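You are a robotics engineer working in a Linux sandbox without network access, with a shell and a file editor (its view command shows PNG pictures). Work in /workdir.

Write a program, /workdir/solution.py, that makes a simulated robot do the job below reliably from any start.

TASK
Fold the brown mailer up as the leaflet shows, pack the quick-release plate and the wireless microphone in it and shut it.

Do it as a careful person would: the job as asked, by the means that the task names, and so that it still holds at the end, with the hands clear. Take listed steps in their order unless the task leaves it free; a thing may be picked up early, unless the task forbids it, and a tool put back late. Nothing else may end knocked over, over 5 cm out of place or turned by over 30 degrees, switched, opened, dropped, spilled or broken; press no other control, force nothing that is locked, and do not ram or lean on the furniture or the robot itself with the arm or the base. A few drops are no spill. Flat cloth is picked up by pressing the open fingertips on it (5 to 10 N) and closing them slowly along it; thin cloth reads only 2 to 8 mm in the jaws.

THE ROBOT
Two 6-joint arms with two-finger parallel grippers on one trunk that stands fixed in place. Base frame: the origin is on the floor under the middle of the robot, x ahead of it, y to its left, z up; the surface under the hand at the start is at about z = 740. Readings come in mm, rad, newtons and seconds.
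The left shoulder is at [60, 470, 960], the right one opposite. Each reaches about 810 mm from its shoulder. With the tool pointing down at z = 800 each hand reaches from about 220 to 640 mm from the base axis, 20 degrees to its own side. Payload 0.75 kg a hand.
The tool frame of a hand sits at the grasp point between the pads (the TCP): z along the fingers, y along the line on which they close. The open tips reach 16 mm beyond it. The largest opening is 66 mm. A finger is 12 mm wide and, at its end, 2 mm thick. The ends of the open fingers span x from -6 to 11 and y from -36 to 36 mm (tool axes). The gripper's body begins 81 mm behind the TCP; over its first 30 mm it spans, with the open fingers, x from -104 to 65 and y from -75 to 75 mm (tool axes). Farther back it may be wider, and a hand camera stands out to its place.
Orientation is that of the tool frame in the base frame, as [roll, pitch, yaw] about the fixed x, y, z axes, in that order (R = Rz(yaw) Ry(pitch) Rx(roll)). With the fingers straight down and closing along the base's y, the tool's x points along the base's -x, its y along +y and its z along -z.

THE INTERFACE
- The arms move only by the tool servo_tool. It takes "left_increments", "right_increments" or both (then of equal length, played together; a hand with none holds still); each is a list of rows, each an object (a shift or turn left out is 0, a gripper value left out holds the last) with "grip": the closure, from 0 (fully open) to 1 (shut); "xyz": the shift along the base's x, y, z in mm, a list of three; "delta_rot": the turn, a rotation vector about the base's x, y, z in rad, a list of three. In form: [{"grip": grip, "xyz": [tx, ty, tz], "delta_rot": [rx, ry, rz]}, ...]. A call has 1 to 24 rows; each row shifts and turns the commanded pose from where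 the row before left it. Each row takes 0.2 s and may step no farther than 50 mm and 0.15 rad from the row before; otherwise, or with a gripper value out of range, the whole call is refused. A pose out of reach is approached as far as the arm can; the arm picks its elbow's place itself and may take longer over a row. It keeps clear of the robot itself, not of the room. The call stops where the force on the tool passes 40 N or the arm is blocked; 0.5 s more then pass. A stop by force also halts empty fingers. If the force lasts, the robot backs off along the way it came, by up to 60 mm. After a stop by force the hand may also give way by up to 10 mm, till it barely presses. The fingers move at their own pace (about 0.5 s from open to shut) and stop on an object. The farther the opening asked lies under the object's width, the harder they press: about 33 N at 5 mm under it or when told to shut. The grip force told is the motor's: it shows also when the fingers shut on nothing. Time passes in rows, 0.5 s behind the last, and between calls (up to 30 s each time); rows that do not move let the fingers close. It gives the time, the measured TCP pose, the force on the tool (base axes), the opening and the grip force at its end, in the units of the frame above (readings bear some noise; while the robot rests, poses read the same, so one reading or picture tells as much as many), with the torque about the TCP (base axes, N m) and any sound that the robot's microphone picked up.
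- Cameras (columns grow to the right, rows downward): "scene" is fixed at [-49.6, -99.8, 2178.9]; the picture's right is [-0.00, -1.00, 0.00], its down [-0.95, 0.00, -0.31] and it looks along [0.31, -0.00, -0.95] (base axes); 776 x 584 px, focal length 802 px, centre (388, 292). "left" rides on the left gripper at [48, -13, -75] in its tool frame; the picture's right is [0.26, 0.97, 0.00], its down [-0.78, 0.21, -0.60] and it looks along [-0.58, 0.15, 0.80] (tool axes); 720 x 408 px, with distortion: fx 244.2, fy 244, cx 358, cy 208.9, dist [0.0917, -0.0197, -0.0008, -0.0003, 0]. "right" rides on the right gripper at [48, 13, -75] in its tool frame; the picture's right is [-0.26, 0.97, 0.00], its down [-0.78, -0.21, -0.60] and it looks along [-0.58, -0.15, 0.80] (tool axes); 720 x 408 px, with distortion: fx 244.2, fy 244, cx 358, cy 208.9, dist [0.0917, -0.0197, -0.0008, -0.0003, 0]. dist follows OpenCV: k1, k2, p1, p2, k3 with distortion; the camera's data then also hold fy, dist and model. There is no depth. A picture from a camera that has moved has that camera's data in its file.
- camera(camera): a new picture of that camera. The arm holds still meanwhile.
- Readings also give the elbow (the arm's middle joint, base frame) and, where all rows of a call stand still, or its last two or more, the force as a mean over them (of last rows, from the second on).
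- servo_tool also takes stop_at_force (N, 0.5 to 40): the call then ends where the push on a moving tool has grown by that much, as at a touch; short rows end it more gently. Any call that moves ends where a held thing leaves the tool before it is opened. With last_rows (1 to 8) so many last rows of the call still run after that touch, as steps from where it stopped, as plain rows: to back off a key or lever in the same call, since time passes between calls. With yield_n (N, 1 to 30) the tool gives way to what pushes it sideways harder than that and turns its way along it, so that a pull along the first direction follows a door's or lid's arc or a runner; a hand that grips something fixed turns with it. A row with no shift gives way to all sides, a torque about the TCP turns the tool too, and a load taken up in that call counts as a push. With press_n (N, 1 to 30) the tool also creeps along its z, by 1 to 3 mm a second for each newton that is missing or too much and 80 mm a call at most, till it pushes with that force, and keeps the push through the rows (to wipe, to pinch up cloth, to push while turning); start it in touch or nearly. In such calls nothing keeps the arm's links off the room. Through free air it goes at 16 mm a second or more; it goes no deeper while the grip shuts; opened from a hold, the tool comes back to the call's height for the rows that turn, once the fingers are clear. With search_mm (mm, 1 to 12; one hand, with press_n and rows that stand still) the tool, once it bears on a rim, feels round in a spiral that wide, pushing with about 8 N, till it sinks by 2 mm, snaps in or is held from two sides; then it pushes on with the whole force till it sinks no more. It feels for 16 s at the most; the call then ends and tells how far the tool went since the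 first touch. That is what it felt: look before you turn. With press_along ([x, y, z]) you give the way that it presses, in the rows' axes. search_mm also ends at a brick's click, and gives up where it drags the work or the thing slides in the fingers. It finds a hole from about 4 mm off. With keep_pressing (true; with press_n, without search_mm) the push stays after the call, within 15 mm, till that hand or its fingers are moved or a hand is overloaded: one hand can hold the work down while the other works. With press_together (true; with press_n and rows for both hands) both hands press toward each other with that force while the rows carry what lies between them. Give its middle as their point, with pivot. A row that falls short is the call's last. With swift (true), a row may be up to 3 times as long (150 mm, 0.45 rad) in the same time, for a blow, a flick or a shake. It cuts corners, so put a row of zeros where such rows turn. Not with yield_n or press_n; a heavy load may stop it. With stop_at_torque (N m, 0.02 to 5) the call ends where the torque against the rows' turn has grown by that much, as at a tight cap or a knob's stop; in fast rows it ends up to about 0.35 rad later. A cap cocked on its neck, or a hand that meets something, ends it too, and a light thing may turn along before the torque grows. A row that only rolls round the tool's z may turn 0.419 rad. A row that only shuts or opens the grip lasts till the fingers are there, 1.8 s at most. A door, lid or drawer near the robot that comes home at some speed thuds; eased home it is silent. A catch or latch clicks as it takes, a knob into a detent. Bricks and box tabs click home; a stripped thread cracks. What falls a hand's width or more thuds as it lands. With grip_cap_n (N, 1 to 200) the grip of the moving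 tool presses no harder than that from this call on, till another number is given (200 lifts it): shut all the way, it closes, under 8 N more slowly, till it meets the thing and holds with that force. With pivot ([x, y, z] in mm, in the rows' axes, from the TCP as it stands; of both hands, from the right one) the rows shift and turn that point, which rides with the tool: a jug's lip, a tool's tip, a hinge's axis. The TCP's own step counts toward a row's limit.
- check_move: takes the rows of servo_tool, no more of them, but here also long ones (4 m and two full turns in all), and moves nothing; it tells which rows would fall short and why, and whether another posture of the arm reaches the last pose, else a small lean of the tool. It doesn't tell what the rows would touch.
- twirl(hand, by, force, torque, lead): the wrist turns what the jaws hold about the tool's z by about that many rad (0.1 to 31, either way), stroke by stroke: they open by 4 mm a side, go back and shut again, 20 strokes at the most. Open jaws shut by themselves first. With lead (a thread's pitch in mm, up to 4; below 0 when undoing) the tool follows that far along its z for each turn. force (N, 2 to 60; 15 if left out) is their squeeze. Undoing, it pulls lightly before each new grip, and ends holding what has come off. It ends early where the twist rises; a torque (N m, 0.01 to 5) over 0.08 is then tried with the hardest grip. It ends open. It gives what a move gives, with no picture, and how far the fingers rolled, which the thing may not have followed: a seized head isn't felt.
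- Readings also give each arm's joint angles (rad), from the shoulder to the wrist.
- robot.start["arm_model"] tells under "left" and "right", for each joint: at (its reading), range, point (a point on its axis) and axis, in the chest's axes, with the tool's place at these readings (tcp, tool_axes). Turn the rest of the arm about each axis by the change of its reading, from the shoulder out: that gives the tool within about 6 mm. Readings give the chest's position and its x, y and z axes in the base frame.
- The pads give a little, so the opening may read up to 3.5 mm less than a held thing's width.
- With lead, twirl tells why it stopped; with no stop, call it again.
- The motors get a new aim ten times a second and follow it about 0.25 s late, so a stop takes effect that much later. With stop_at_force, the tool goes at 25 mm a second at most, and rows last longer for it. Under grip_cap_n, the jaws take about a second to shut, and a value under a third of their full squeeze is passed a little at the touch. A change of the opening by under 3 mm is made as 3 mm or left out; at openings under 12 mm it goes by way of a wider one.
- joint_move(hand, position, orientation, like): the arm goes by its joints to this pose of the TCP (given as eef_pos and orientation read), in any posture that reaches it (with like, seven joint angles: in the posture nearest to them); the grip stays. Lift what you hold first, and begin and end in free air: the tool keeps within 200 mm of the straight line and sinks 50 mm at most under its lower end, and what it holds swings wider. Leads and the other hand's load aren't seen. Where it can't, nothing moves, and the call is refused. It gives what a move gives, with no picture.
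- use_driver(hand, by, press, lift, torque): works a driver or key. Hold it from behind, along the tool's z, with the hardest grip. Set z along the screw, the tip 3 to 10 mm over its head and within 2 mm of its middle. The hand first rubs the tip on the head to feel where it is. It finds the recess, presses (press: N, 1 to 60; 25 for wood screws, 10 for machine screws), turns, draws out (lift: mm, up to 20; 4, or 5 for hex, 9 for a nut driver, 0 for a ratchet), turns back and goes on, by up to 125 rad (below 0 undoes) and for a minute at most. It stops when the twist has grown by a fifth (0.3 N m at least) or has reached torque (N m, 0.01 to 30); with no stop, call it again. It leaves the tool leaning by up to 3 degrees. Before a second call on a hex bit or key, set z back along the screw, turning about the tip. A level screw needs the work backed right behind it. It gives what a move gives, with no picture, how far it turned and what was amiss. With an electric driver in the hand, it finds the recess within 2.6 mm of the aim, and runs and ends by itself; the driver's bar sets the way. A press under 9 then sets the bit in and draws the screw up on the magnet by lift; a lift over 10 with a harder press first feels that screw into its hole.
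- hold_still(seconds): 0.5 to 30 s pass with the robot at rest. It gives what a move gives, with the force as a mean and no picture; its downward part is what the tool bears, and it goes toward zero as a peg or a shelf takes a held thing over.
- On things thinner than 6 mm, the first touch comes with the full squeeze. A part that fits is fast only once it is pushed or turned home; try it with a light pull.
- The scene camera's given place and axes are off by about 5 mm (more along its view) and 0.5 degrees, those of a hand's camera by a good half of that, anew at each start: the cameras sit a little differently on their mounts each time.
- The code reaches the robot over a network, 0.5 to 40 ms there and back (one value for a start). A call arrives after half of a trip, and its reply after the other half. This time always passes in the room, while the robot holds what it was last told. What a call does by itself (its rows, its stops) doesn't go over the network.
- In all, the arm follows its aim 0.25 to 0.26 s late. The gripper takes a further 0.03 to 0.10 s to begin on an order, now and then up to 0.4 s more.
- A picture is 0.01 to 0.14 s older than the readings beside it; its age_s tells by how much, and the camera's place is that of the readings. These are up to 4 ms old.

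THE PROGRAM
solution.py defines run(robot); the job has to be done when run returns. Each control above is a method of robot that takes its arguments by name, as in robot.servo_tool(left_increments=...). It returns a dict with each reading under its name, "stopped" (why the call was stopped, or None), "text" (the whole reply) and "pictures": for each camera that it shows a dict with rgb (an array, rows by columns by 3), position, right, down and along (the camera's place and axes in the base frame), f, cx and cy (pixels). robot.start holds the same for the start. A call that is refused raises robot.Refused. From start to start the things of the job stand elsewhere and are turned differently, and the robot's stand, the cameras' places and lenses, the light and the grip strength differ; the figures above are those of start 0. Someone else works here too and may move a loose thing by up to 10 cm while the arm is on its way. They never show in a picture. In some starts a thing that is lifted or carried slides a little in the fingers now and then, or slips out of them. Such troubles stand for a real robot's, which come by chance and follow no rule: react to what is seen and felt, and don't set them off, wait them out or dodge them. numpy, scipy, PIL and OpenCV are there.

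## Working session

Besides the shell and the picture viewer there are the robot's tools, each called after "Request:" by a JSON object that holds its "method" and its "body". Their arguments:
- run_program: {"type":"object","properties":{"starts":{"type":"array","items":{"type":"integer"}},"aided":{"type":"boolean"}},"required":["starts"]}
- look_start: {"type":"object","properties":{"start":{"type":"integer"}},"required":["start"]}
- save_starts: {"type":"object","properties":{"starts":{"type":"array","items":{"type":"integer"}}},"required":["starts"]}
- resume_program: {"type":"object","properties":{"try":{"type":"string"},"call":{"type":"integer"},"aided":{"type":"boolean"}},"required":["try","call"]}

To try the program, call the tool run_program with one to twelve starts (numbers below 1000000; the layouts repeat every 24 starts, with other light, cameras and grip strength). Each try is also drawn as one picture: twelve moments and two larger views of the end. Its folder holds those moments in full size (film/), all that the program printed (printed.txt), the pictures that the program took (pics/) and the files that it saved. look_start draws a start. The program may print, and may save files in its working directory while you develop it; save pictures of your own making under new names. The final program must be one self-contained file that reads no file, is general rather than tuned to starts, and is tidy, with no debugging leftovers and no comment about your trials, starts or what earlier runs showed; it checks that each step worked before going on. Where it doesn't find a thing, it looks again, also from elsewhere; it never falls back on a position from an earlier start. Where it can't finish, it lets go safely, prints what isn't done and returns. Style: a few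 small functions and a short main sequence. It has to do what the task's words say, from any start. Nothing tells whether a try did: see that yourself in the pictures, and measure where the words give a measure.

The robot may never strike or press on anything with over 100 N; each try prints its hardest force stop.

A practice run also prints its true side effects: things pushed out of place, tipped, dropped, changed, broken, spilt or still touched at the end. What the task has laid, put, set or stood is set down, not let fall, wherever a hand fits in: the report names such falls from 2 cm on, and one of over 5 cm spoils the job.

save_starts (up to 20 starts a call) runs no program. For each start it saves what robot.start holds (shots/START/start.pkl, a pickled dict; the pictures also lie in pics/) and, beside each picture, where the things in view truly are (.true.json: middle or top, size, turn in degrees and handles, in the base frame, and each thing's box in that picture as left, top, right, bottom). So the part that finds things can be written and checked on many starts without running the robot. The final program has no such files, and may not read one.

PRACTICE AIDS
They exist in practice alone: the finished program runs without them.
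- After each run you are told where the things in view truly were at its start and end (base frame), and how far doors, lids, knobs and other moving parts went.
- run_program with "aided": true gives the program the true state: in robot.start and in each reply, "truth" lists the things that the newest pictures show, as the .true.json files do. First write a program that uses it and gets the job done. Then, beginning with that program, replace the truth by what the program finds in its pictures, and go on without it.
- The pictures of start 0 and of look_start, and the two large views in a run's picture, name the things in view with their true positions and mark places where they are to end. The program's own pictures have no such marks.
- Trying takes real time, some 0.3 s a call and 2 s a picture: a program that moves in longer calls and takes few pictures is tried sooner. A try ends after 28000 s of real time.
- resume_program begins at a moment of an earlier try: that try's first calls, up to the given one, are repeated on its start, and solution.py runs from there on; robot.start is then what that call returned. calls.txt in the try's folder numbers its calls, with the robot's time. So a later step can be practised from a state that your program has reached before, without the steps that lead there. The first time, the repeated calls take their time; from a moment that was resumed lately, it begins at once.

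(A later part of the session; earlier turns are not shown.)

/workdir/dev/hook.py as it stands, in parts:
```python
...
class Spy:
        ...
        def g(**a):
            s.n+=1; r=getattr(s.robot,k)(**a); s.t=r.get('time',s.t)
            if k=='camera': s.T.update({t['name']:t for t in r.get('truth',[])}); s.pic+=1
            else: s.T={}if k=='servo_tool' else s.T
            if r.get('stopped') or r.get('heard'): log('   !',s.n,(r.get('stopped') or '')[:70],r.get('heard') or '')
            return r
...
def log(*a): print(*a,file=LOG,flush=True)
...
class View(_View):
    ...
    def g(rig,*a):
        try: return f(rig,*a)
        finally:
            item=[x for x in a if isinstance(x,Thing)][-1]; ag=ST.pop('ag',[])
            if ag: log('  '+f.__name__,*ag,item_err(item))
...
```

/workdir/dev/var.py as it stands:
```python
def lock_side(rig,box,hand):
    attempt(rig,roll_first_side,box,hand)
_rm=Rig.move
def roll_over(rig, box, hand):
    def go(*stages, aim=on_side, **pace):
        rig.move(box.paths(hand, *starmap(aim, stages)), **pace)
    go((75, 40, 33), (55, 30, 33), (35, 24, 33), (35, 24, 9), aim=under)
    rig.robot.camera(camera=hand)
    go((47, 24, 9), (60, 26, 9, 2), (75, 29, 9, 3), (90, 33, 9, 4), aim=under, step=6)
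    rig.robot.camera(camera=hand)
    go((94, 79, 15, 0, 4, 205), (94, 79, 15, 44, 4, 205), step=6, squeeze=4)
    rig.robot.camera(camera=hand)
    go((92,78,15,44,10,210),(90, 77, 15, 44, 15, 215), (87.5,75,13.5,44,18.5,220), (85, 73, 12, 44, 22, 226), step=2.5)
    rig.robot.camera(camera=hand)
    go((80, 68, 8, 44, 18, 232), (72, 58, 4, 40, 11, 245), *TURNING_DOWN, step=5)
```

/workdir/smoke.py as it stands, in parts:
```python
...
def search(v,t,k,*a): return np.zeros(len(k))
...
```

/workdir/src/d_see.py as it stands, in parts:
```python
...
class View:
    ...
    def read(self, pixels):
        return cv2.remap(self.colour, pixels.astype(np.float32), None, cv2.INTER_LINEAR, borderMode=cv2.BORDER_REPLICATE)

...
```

Request:
{"method": "resume_program", "body": {"try": "076_start91", "call": 451, "aided": true}}

```text
start 91: the program ran to its end; ended at 709 s after 11 calls; force stops 1, the hardest at 40 N; side effects: none; picture: runs/077_start91/film.png
truly, at the start (base frame, mm): brown mailer middle [411.0, -49.0, 741.0], turned 138.0 degrees; quick-release plate middle [476.0, 329.0, 748.0], turned 112.0 degrees; brown mailer inside top [409.0, -52.0, 743.0], turned 138.0 degrees; wireless microphone middle [406.0, -409.0, 749.0], turned 137.0 degrees; brown mailer right front ear middle [383.0, 101.0, 741.0], turned to -0.0 degrees (shut 90.0, open 0.0); brown mailer right wall top middle [290.0, 62.0, 741.0], turned to 0.0 degrees (shut 90.0, open 0.0); brown mailer right inner wall middle [264.0, 85.0, 741.0], turned to 0.0 degrees (shut 90.0, open 0.0); brown mailer left lid wing middle [368.0, -261.0, 741.0], turned to 0.0 degrees (shut 90.0, open 0.0); brown mailer right outer wall middle [315.0, 38.0, 741.0], turned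 to 0.0 degrees (shut 90.0, open 0.0); brown mailer left back ear middle [440.0, -199.0, 741.0], turned to 0.0 degrees (shut 90.0, open 0.0); brown mailer lid middle [287.0, -186.0, 741.0], turned to -0.0 degrees (shut 90.0, open 0.0); brown mailer back wall middle [349.0, -118.0, 741.0], turned to -0.0 degrees (shut 90.0, open 0.0); brown mailer right back ear middle [259.0, -34.0, 741.0], turned to 0.0 degrees (shut 90.0, open 0.0); brown mailer front wall middle [474.0, 19.0, 741.0], turned to 0.0 degrees (shut 90.0, open 0.0); brown mailer tuck flap middle [228.0, -250.0, 741.0], turned to -0.0 degrees (shut 90.0, open 0.0); brown mailer left outer wall middle [507.0, -137.0, 741.0], turned to 0.0 degrees (shut 90.0, open 0.0)
truly, at the end (base frame, mm): brown mailer middle [400.0, 16.0, 741.0], turned -88.0 degrees; quick-release plate middle [399.0, 431.0, 748.0], turned 147.0 degrees; brown mailer inside top [404.0, 16.0, 743.0], turned -88.0 degrees; wireless microphone middle [409.0, -431.0, 749.0], turned -148.0 degrees; brown mailer left inner wall middle [393.0, 211.0, 756.0], turned to 26.6 degrees (shut 90.0, open 0.0); brown mailer left wall top middle [394.0, 181.0, 742.0], turned to 1.0 degrees (shut 90.0, open 0.0); brown mailer right front ear middle [352.0, -82.0, 781.0], turned to 87.3 degrees (shut 90.0, open 0.0); brown mailer right inner wall middle [406.0, -181.0, 753.0], turned to 17.8 degrees (shut 90.0, open 0.0); brown mailer left front ear middle [346.0, 111.0, 781.0], turned to 85.8 degrees (shut 90.0, open 0.0); brown mailer right wall top middle [405.0, -149.0, 742.0], turned to 1.2 degrees (shut 90.0, open 0.0); brown mailer left outer wall middle [396.0, 146.0, 742.0], turned to 0.2 degrees (shut 90.0, open 0.0); brown mailer right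 outer wall middle [404.0, -114.0, 742.0], turned to 0.6 degrees (shut 90.0, open 0.0); brown mailer right back ear middle [457.0, -82.0, 781.0], turned to 80.6 degrees (shut 90.0, open 0.0); brown mailer left back ear middle [451.0, 115.0, 782.0], turned to 83.9 degrees (shut 90.0, open 0.0); brown mailer right lid wing middle [530.0, -90.0, 847.0], turned to 0.4 degrees (shut 90.0, open 0.0); brown mailer left lid wing middle [523.0, 130.0, 847.0], turned to 0.4 degrees (shut 90.0, open 0.0)
truly, parts that move: brown mailer right front ear turns from 90 (shut) to 0 (open) degrees: -0 at the start, -15.8 to 172 on the way, 87.3 at the end; brown mailer right wall top turns from 90 (shut) to 0 (open) degrees: 0 at the start, -0.3 to 12 on the way, 1.2 at the end; brown mailer right inner wall turns from 90 (shut) to 0 (open) degrees: 0 at the start, 0 to 42.6 on the way, 17.8 at the end; brown mailer left lid wing turns from 90 (shut) to 0 (open) degrees: 0 at the start, 0 to 0.5 on the way, 0.4 at the end; brown mailer right outer wall turns from 90 (shut) to 0 (open) degrees: 0 at the start, 0 to 1 on the way, 0.6 at the end; brown mailer left back ear turns from 90 (shut) to 0 (open) degrees: 0 at the start, -17.2 to 167 on the way, 83.9 at the end; brown mailer lid turns from 90 (shut) to 0 (open) degrees: -0 at the start, -0.5 to 0.1 on the way, -0.4 at the end; brown mailer back wall turns from 90 (shut) to 0 (open) degrees: -0 at the start, -0.1 to 138.5 on the way, 58.4 at the end
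Backing off: stopped in row 4 (left hand): the force on the tool passed its limit at 40 N (the readings are from after the stop); the commanded pose is now the measured one
```

```bash
cd /workdir; cat rolls.py; cat mkvar.py | head -40; for d in runs/074_start*; do echo $d; grep -E "variant|roll_over|close_side|seat" $d/log.txt | python3 -c "
import sys,re
out=[]
for l in sys.stdin:
    if 'variant' in l: out.append('\n '+l.strip()); continue
    m=re.search(r'(roll_over|close_side|seat_tabs) ([rl])\[(.*?)\]',l)
    if not m: continue
    h=m[2]; g=lambda k:(re.search(' '+h+k+r'(-?\d+)',l) or [0,'0'])[1]
    if m[1]!='seat_tabs': out.append('%s/%s/%s'%(g('o'),g('t'),g('i')))
print(' '.join(out))"; done
```

```text
import sys,re,glob
for d in sorted(glob.glob(f'runs/{sys.argv[1]}_start*')):
    L=open(d+'/log.txt').read().split('\n'); i=0
    for i,l in enumerate(L):
        if 'variant' not in l: continue
        h=l.split()[1][0]; out=[]; j=i+1
        while 'roll_over' in L[j] or '!' in L[j]:
            g=lambda k:(re.search(r' %s%s(-?\d+)'%(h,k),L[j]) or [0,'0'])[1]
            out.append(f"{g('o')}/{g('t')}/{g('i')}"); j+=1
        s=[]
        while 'seat_tabs' in L[j] or '!' in L[j] or 'SNAG' in L[j]:
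            s.append('C' if 'click' in L[j] else 'X' if 'seat' not in L[j] else L[j].split('seat_tabs')[1].strip()[1:]); j+=1
        print(d[-2:],h,l.split()[2],' '.join(out[int(sys.argv[2]):]),'|',' '.join(s))
s=open('src/e_steps.py').read()
def fn(n):
    i=s.index('def '+n+'('); return s[i:s.index('\n\n\n',i)]+'\n'
b=fn('roll_over').replace(', 10)',', 10+DV)').replace(', 10, ',', 10+DV, ').replace('    def go(',"    DV=(0,-3.5,3.5)[(int(abs(rig.robot.start['left_eef_pos'][0])*10)+(hand=='left'))%3]; log('  variant',hand,DV)\n    def go(")
b=b.replace('(94, 80,','(94-.5*DV, 80+.8*DV,').replace('(90, 78,','(90-.5*DV, 78+.8*DV,').replace('(85, 74,','(85-.5*DV, 74+.8*DV,')
open('dev/var.py','w').write(b)
runs/074_start51

 variant right -3.5 77/3/27 56/2/24 52/1/23 52/1/23 52/1/23 61/1/23 76/1/23 90/5/25 90/11/33 90/3/26 90/16/38 90/51/38 90/72/38 87/86/43 89/98/49 89/98/55 89/98/63 
 variant left 3.5 77/4/30 55/2/26 42/1/24 42/1/24 46/1/24 60/1/24 78/1/24 90/7/31 90/10/38 90/9/40 90/22/50 90/44/51 90/61/51 90/77/49 88/89/50 90/99/50 90/99/54
runs/074_start61

 variant right 3.5 77/3/28 56/2/25 52/1/24 52/1/24 52/1/24 61/1/24 77/1/24 90/4/28 90/10/40 90/7/39 90/17/52 90/33/57 90/50/60 89/66/59 88/80/61 90/88/58 89/95/59 
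 variant left 0 77/4/30 56/2/26 41/1/24 41/1/24 47/1/24 62/1/24 77/1/24 90/6/28 90/12/39 90/10/39 90/23/50 90/41/51 90/55/51 90/71/50 90/87/50 90/94/51 90/99/55
runs/074_start76

 variant right 3.5 78/3/28 56/2/25 52/1/24 52/1/24 52/1/24 61/1/24 76/1/24 90/5/28 90/10/40 90/8/39 90/18/52 90/34/55 90/52/57 90/70/56 89/81/58 89/85/64 89/87/69 
 variant left 0 77/4/28 55/2/25 42/1/23 42/1/23 46/1/23 62/1/23 77/1/23 90/7/28 90/12/39 90/8/38 90/26/48 90/49/48 90/61/48 90/78/47 88/93/48 90/99/51 90/99/55
runs/074_start77

 variant right 3.5 77/3/26 55/2/23 52/1/23 52/1/23 52/1/23 60/1/23 76/1/23 90/4/24 90/9/33 90/7/34 91/17/46 90/35/49 90/56/49 90/76/48 88/85/53 89/94/51 89/95/59 
 variant left 0 76/4/30 54/2/26 42/1/24 42/1/24 45/1/24 60/1/24 76/1/24 90/5/27 90/11/38 90/10/37 90/26/49 90/45/50 90/60/50 90/76/49 88/88/51 89/98/49 90/99/54
runs/074_start89

 variant right -3.5 77/3/28 55/2/24 52/1/24 52/1/24 52/1/24 60/1/24 76/1/24 90/4/24 92/10/33 90/3/25 92/12/30 92/50/34 91/71/36 88/89/43 89/91/57 89/91/68 89/92/72 
 variant left 3.5 75/4/29 55/2/25 42/1/23 42/1/23 44/1/23 60/1/23 76/1/23 90/4/26 90/9/36 90/7/35 90/19/48 90/37/51 90/54/51 90/73/50 88/88/49 89/98/49 89/98/52
runs/074_start93

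 variant right 0 76/3/26 55/2/23 52/1/23 52/1/23 52/1/23 59/1/23 75/1/23 90/2/23 90/9/31 90/5/29 90/20/41 90/44/44 90/65/44 87/85/43 89/95/49 89/98/52 89/98/58 
 variant left -3.5 74/4/31 54/2/27 41/1/25 41/1/25 45/1/25 60/1/25 76/1/25 90/1/25 90/8/32 90/8/34 90/24/48 90/46/51 90/58/51 90/73/50 88/86/52 89/98/51 90/99/52 
 variant left -3.5 46/52/45 46/52/45 46/52/45 46/52/45 46/52/45 46/52/45 46/52/45 55/55/46 53/58/49 50/59/50 56/66/50 56/83/31 59/85/28 63/81/32 65/72/42 
 variant left -3.5 48/53/46 48/53/46 48/53/46 48/53/46 48/53/46 48/53/46 48/53/46 57/56/47 54/57/48 50/59/51 56/66/50 56/88/26 59/85/28 62/74/41 64/67/48
```

```bash
cd /workdir && cat > t30.py <<'EOF'
import re,glob
for d in sorted(glob.glob('runs/07[56]_start*')):
    L=open(d+'/log.txt').read(); 
    if '# lockR' not in L: continue
    pre,post=L.split('# lockR'); touches=re.findall(r'touch (\S+)\(\S+ (\S+)\(',pre); err=re.findall(r'err (\[.*?\])',pre)[-1]; li=re.findall(r'look.* li(\d+).* ri(\d+)',pre)[-1]
    for h,k,txt in (('r',1,post.split('# lockL')[0]),('l',0,post.split('# lockL')[1] if '# lockL' in post else '')):
        o=re.findall(r'roll_over '+h+r'(\[.*?\])',txt)[:5]; c=re.search(r'close_side.* '+h+r't(\d+) '+h+r'i(\d+)',txt)
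        if c and h=='r': print(d[5:].replace('start',''),h,'rise',' '.join(t[k] for t in touches[-4:]),err,'i0',li[k],*o,'close',c[1],c[2])
EOF
python3 t30.py
```

```text
075_100 r rise -1.2 -1.4 -1.3 -1.6 [0.8 0.1 -0.1] i0 21 [0,0,-2] [-2,1,-2] [-2,2,0] [-7,12,0] [0,3,1] close 70 110
075_101 r rise 1.0 0.9 1.0 0.8 [1.5 0.6 -0.0] i0 21 [-1,0,0] [-2,2,-1] [-1,2,0] [-5,10,0] [0,4,1] close 69 111
075_103 r rise -0.4 -0.5 -0.2 -0.2 [0.8 0.2 -0.1] i0 22 [-1,0,1] [-2,1,-2] [-2,2,1] [-6,11,0] [0,5,3] close 67 113
075_112 r rise -0.1 0.3 0.0 -0.5 [1.4 -0.7 -0.2] i0 22 [-1,-1,-2] [-2,1,-3] [-1,2,0] [-8,14,-2] [-1,3,0] close 70 110
075_58 r rise 1.6 1.8 1.9 1.1 [0.5 0.1 -0.1] i0 23 [0,0,1] [-1,0,-2] [-2,3,2] [-9,14,-2] [-1,1,-1] close 71 109
075_68 r rise 1.5 1.9 1.6 1.0 [0.8 -0.7 0.1] i0 21 [0,1,-1] [-3,2,-2] [-2,3,1] [-10,17,-4] [-1,3,1] close 70 110
075_90 r rise 2.1 1.4 1.9 1.9 [0.2 0.4 -0.1] i0 22 [0,1,0] [0,2,-1] [-1,2,0] [-7,14,-2] [-1,1,0] close 75 105
075_91 r rise 1.3 1.1 1.2 0.7 [0.9 0.6 0.0] i0 22 [-1,-2,1] [-3,1,-3] [-2,2,3] [-11,13,-2] [-2,-1,-2] close 69 111
075_93 r rise 0.1 0.0 0.2 0.0 [-0.0 0.3 0.0] i0 22 [-1,0,-2] [-1,2,-3] [-1,3,2] [-8,12,-1] [0,3,0] close 69 111
075_94 r rise 0.9 1.5 1.3 0.9 [0.0 0.1 -0.1] i0 22 [-2,0,-1] [-2,1,-3] [-1,2,2] [-9,14,-2] [-1,2,0] close 72 108
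075_95 r rise 0.1 -0.5 -0.1 -0.2 [1.1 0.0 0.0] i0 23 [0,0,-2] [-2,1,-3] [-2,3,4] [-10,15,-2] [-1,2,-2] close 72 108
076_113 r rise -0.8 -1.0 -0.8 -1.0 [0.2 0.3 0.2] i0 22 [1,-1,0] [-1,1,-2] [-1,3,2] [-8,14,-1] [0,4,1] close 72 108
076_122 r rise -0.3 -0.1 -0.1 -0.4 [1.4 -0.5 -0.0] i0 23 [-1,-1,-1] [-2,0,-2] [-1,3,3] [-10,14,-2] [-1,1,-1] close 70 110
076_127 r rise 2.0 1.4 1.8 2.0 [1.5 0.4 -0.0] i0 25 [0,1,0] [-2,0,-3] [-1,5,4] [-10,14,-2] [-1,1,-2] close 72 109
076_135 r rise -0.4 -0.4 -0.3 -0.9 [0.4 -0.4 -0.0] i0 21 [0,1,-1] [-1,1,-1] [-1,3,2] [-6,13,1] [0,3,0] close 69 111
076_140 r rise -0.1 0.6 0.3 -0.6 [0.7 -0.2 -0.0] i0 22 [0,1,-2] [-2,1,-2] [-2,2,1] [-7,14,0] [-1,5,2] close 73 107
076_141 r rise -0.7 -0.3 -0.6 -0.8 [1.2 -0.4 -0.0] i0 21 [0,1,-1] [-2,1,-2] [-2,2,0] [-7,11,-1] [0,3,1] close 70 110
076_91 r rise 0.6 0.4 0.7 0.2 [1.2 -0.4 -0.1] i0 21 [-1,-1,-1] [-3,2,-2] [-2,2,-1] [-8,11,-1] [0,2,-1] close 63 117
076_94 r rise 1.5 2.0 2.0 1.5 [0.4 0.1 -0.1] i0 23 [1,-1,-1] [-3,0,-2] [-2,1,2] [-9,14,-4] [0,2,1] close 72 109
```

```bash
cd /workdir && ls && wc -l src/*.py
```

```text
L.pkl
S.pkl
crop.py
design.py
design2.py
design3.py
dev
ed.py
geo.py
log.txt
maps.py
mk.sh
mkpar.py
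mkvar.py
mock.py
mock2.py
mock3.py
mock4.py
pics
pt.py
rolls.py
runs
shots
smoke.py
solution.py
src
start0
t1.py
t10.py
t11.py
t12.py
t13.py
t14.py
t15.py
t16.py
t17.py
t18.py
t19.py
t2.py
t20.py
t21.py
t22.py
t23.py
t24.py
t25.py
t26.py
t27.py
t28.py
t29.py
t3.py
t30.py
t4.py
t5.py
t6.py
t7.py
t8.py
t9.py
tr.py
v
   66 src/a_base.py
  273 src/b_arm.py
  133 src/c_things.py
  314 src/d_see.py
  656 src/e_steps.py
   34 src/f_main.py
   16 src/x_survey.py
 1492 total
```

```bash
cd /workdir && cat mk.sh && cat dev/var.py && cat dev/hook.py && cat ed.py
```

```text
# usage: mk.sh STOP [CK] [WATCH steps]
(cat src/[a-f]_*.py dev/tru.py $VAR dev/hook.py; echo "FALLBACK=${FB:-True}; STOP='$1'; CK='$2'; WATCH='$3'.split()") > solution.py; python3 -c "import solution"
def lock_side(rig,box,hand):
    attempt(rig,roll_first_side,box,hand)
_rm=Rig.move
def roll_over(rig, box, hand):
    def go(*stages, aim=on_side, **pace):
        rig.move(box.paths(hand, *starmap(aim, stages)), **pace)
    go((75, 40, 33), (55, 30, 33), (35, 24, 33), (35, 24, 9), aim=under)
    rig.robot.camera(camera=hand)
    go((47, 24, 9), (60, 26, 9, 2), (75, 29, 9, 3), (90, 33, 9, 4), aim=under, step=6)
    rig.robot.camera(camera=hand)
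    go((94, 79, 15, 0, 4, 205), (94, 79, 15, 44, 4, 205), step=6, squeeze=4)
    rig.robot.camera(camera=hand)
    go((92,78,15,44,10,210),(90, 77, 15, 44, 15, 215), (87.5,75,13.5,44,18.5,220), (85, 73, 12, 44, 22, 226), step=2.5)
    rig.robot.camera(camera=hand)
    go((80, 68, 8, 44, 18, 232), (72, 58, 4, 40, 11, 245), *TURNING_DOWN, step=5)
import pickle,copy,traceback,time
class Spy:
    def __init__(s,robot): s.robot=robot; s.n=0; s.start=robot.start; s.Refused=robot.Refused; s.T={}; s.pic=0; s.t=0
    def __getattr__(s,k):
        def g(**a):
            s.n+=1; r=getattr(s.robot,k)(**a); s.t=r.get('time',s.t)
            if k=='camera': s.T.update({t['name']:t for t in r.get('truth',[])}); s.pic+=1
            else: s.T={}if k=='servo_tool' else s.T
            if r.get('stopped') or r.get('heard'): log('   !',s.n,(r.get('stopped') or '')[:70],r.get('heard') or '')
            return r
        return g
LOG=open('log.txt','w'); REC=[]; TOUCH=[]; ST=dict(G=np.zeros(3),step='')
def log(*a): print(*a,file=LOG,flush=True)
def state(rig): return dict(errors={h:a.errors.copy() for h,a in rig.arms.items()},rise={h:a.rise for h,a in rig.arms.items()},post=rig.post.errors.copy(),certainty=rig.certainty)
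_View=View
class View(_View):
    def __init__(s,rig,camera):
        super().__init__(rig,camera); s.rec=dict(camera=camera,q={h:a.q for h,a in rig.arms.items()},pic=rig.robot.pic)
def record(kind,views,thing,**k):
    REC.append(dict(kind=kind,step=ST['step'],views=[v.rec for v in views],name=thing.name,pose=thing.pose.copy(),folds=dict(thing.folds),T=dict(RIG.robot.T),G=ST['G'].copy(),**state(RIG),**k)); pickle.dump(REC,open('rec.pkl','wb'))
_track=track
def track(views,box,*a,**k):
    record('track',views,box,args=copy.deepcopy(a)); r=_track(views,box,*a,**k); ST['sh']=ST.get('sh','')+' %.2f'%r; return r
_look=look
def look(rig,box,*a):
    try: return _look(rig,box,*a)
    finally: tell(box)
def tell(box):
    r=ST.pop('sh',''); T=RIG.robot.T; p=true_pose(T) if T else None
    if p is None: log('  look'+r,box.pose.round(2),fstr(box.folds)); return
    F=true_folds(T); g=gauged(ST['G'],p); b=T.get('brown mailer',{})
    log('  look'+r,'at (%.0f %.0f %.1f)'%(*p[:2],np.degrees(p[2])),'tilt%s'%b['tilt'] if b.get('tilt') else '','err',perr(box.pose,g),fstr(F,box.folds))
    if FALLBACK:
        if np.abs([*(box.pose-g)[:2],150*wrap((box.pose-g)[2])]).max()>(4 if ST.get('cal') else 10): box.pose[:]=g; log('   pose from truth')
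        for n,v in F.items():
            if abs(box.folds[n]-v)>8: box.folds[n]=v
_calibrate=calibrate
def calibrate(rig,views,blank):
    record('cal',views,blank); t=time.process_time(); r=_calibrate(rig,views,blank); p=true_pose(rig.robot.T) if rig.robot.T else None
    if p is not None: ST['G']=gauge(blank.pose,p)
    ST['cal']=len(views)>15; log('  cal',len(r),'/',len(views),'gauge',perr(ST['G'],NONE),'%.0fs'%(time.process_time()-t)); return r
def item_err(item):
    t=RIG.robot.T.get(item.name[4:].replace('micro','wireless micro'))
    return 'at %s err '%t['centre']+perr(item.pose,gauged(ST['G'],np.r_[t['centre'][:2],np.radians(t['yaw'])]),np.pi) if t else ''
_locate=locate
def locate(views,item,*a):
    record('locate',views,item,args=copy.deepcopy(a)); r=_locate(views,item,*a); log('  locate',item.name[4:9],item_err(item)); item_fallback(item); return r
def item_fallback(item):
    t=RIG.robot.T.get(item.name[4:].replace('micro','wireless micro'))
    if t and FALLBACK:
        p=gauged(ST['G'],np.r_[t['centre'][:2],np.radians(t['yaw'])])
        if np.linalg.norm((p-item.pose)[:2])>8: item.pose[:2]=p[:2]; item.pose[2]+=wrap(p[2]-item.pose[2],np.pi); log('   item from truth')
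_fit=fit
def fit(views,thing,*a):
    if sys._getframe(1).f_code.co_name in('peer','pack'): record(sys._getframe(1).f_code.co_name,views,thing)
    return _fit(views,thing,*a)
_agreement=agreement
def agreement(view,item):
    r=_agreement(view,item); ST.setdefault('ag',[]).append('%.2f'%r); return r
def logged(f):
    def g(rig,*a):
        try: return f(rig,*a)
        finally:
            item=[x for x in a if isinstance(x,Thing)][-1]; ag=ST.pop('ag',[])
            if ag: log('  '+f.__name__,*ag,item_err(item))
    g.__name__=f.__name__; return g
peer=logged(peer); pack=logged(pack)
_attempt=attempt
def attempt(rig,action,*a):
    def g(rig,*a):
        try: return action(rig,*a)
        except Snag as e: log('  SNAG',getattr(action,'__name__','')  ,str(e)[:90]); raise
    return _attempt(rig,g,*a)
_touch=Rig.touch
def touch(s,paths):
    b={h:s.arms[h].rise for h in paths}; _touch(s,paths); TOUCH.append((ST['step'],{h:(s.reading(h),paths[h][-1].place[2]) for h in paths})); pickle.dump(TOUCH,open('touch.pkl','wb')); log('   touch',*['%.1f(%+.1f)'%(s.arms[h].rise,s.arms[h].rise-b[h]) for h in paths])
Rig.touch=touch
def who(n):
    f=sys._getframe(n)
    return (f.f_back if f.f_code.co_name in('go','carry') else f).f_code.co_name
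_move=Rig.move
def move(s,paths,*a,depth=1,**k):
    if depth==1 and 'split' in WATCH and who(2) in WATCH:
        for poses in zip(*paths.values()): move(s,{h:[p] for h,p in zip(paths,poses)},*a,depth=2,**k)
        return
    try: return _move(s,paths,*a,**k)
    finally:
        w=who(depth+1)
        if w not in('enter','rest','touch','peer'):
            extra=''
            if ST['step'] in WATCH or w in WATCH:
                r=s.robot.camera(camera='scene'); T=s.robot.T; b=T.get('brown mailer',{}); extra=f"{b.get('centre')} {b.get('yaw')} {b.get('tilt') or ''} "+fstr(true_folds(T))
            log('    .',s.robot.n,w,*[f"{h[0]}{np.round(s.offset(h)).astype(int).tolist()}{'w%.1f'%s.width(h) if abs(s.width(h)-s.arms[h].goal.gap)>1 or w=='pinch' else ''}".replace(' ','') for h in paths],extra)
import sys
Rig.move=move
def run(robot):
    global RIG
    box,items=make_things(); spy=Spy(robot); first=0
    if CK:
        def gap(c):
            n=pickle.load(open('/workdir/runs/'+c,'rb'))['n']; L=[l.split() for l in open('/workdir/runs/'+c.split('/')[0]+'/log.txt') if l[0] in '#E']
            return min(abs(float(l[-1])-robot.start['time']) for l in L if int(l[-3])==n)
        ck=min(CK.split(','),key=gap); log('from',ck,gap(ck)); D=pickle.load(open('/workdir/runs/'+ck,'rb')); spy.start=D['start']; RIG=rig=Rig(spy); rig.reply=robot.start; spy.n=D['n']; ST.update(D['ST']); first=D['i']+1; rig.certainty=D['certainty']; rig.post.errors=D['post']
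        for h,a in rig.arms.items(): a.__dict__.update(D['arms'][h]); a.goal=Pose(*a.goal)
        for t,(p,f) in zip([box,*items.values()],D['things']): t.pose[:]=p; t.folds.update(f)
    else: RIG=rig=Rig(spy)
    start=dict(spy.start,pictures={c:dict(p,rgb=None) for c,p in spy.start['pictures'].items()}); pickle.dump(start,open('start.pkl','wb'))
    for i,(name,(_,step,*args)) in enumerate(zip('survey parkL parkR line back front earsR earsL inner lockR lockL packL packR tuck wings lower shut'.split(),steps(items))):
        if i<first: continue
        ST['step']=name; log('#',name,'call',spy.n,'t',spy.t)
        try: step(rig,box,*args)
        except Exception as e: log('FAIL',name,traceback.format_exc() if not isinstance(e,Snag) else e); print('FAIL',name,str(e)[:80]); rig.withdraw(); spy.camera(camera='scene'); log(fstr(true_folds(spy.T))); return
        pickle.dump(dict(start=start,n=spy.n,i=i,ST=ST,certainty=rig.certainty,post=rig.post.errors,arms={h:dict(a.__dict__,goal=tuple(a.goal)) for h,a in rig.arms.items()},things=[(t.pose,t.folds) for t in [box,*items.values()]]),open(name+'.pkl','wb'))
        if name in STOP.split(): break
    log('END call',spy.n,'t',spy.t)
def sub(f,a,b):
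    s=open(f).read(); assert s.count(a)==1,(f,a,s.count(a)); open(f,'w').write(s.replace(a,b))
def cut(f,a,b,new):
    s=open(f).read(); i=s.index(a); j=s.index(b,i) if b else len(s); open(f,'w').write(s[:i]+new+s[j:])
A,B,C,D,E,F,H=['/workdir/'+f for f in('src/a_base.py','src/b_arm.py','src/c_things.py','src/d_see.py','src/e_steps.py','src/f_main.py','dev/hook.py')]
```

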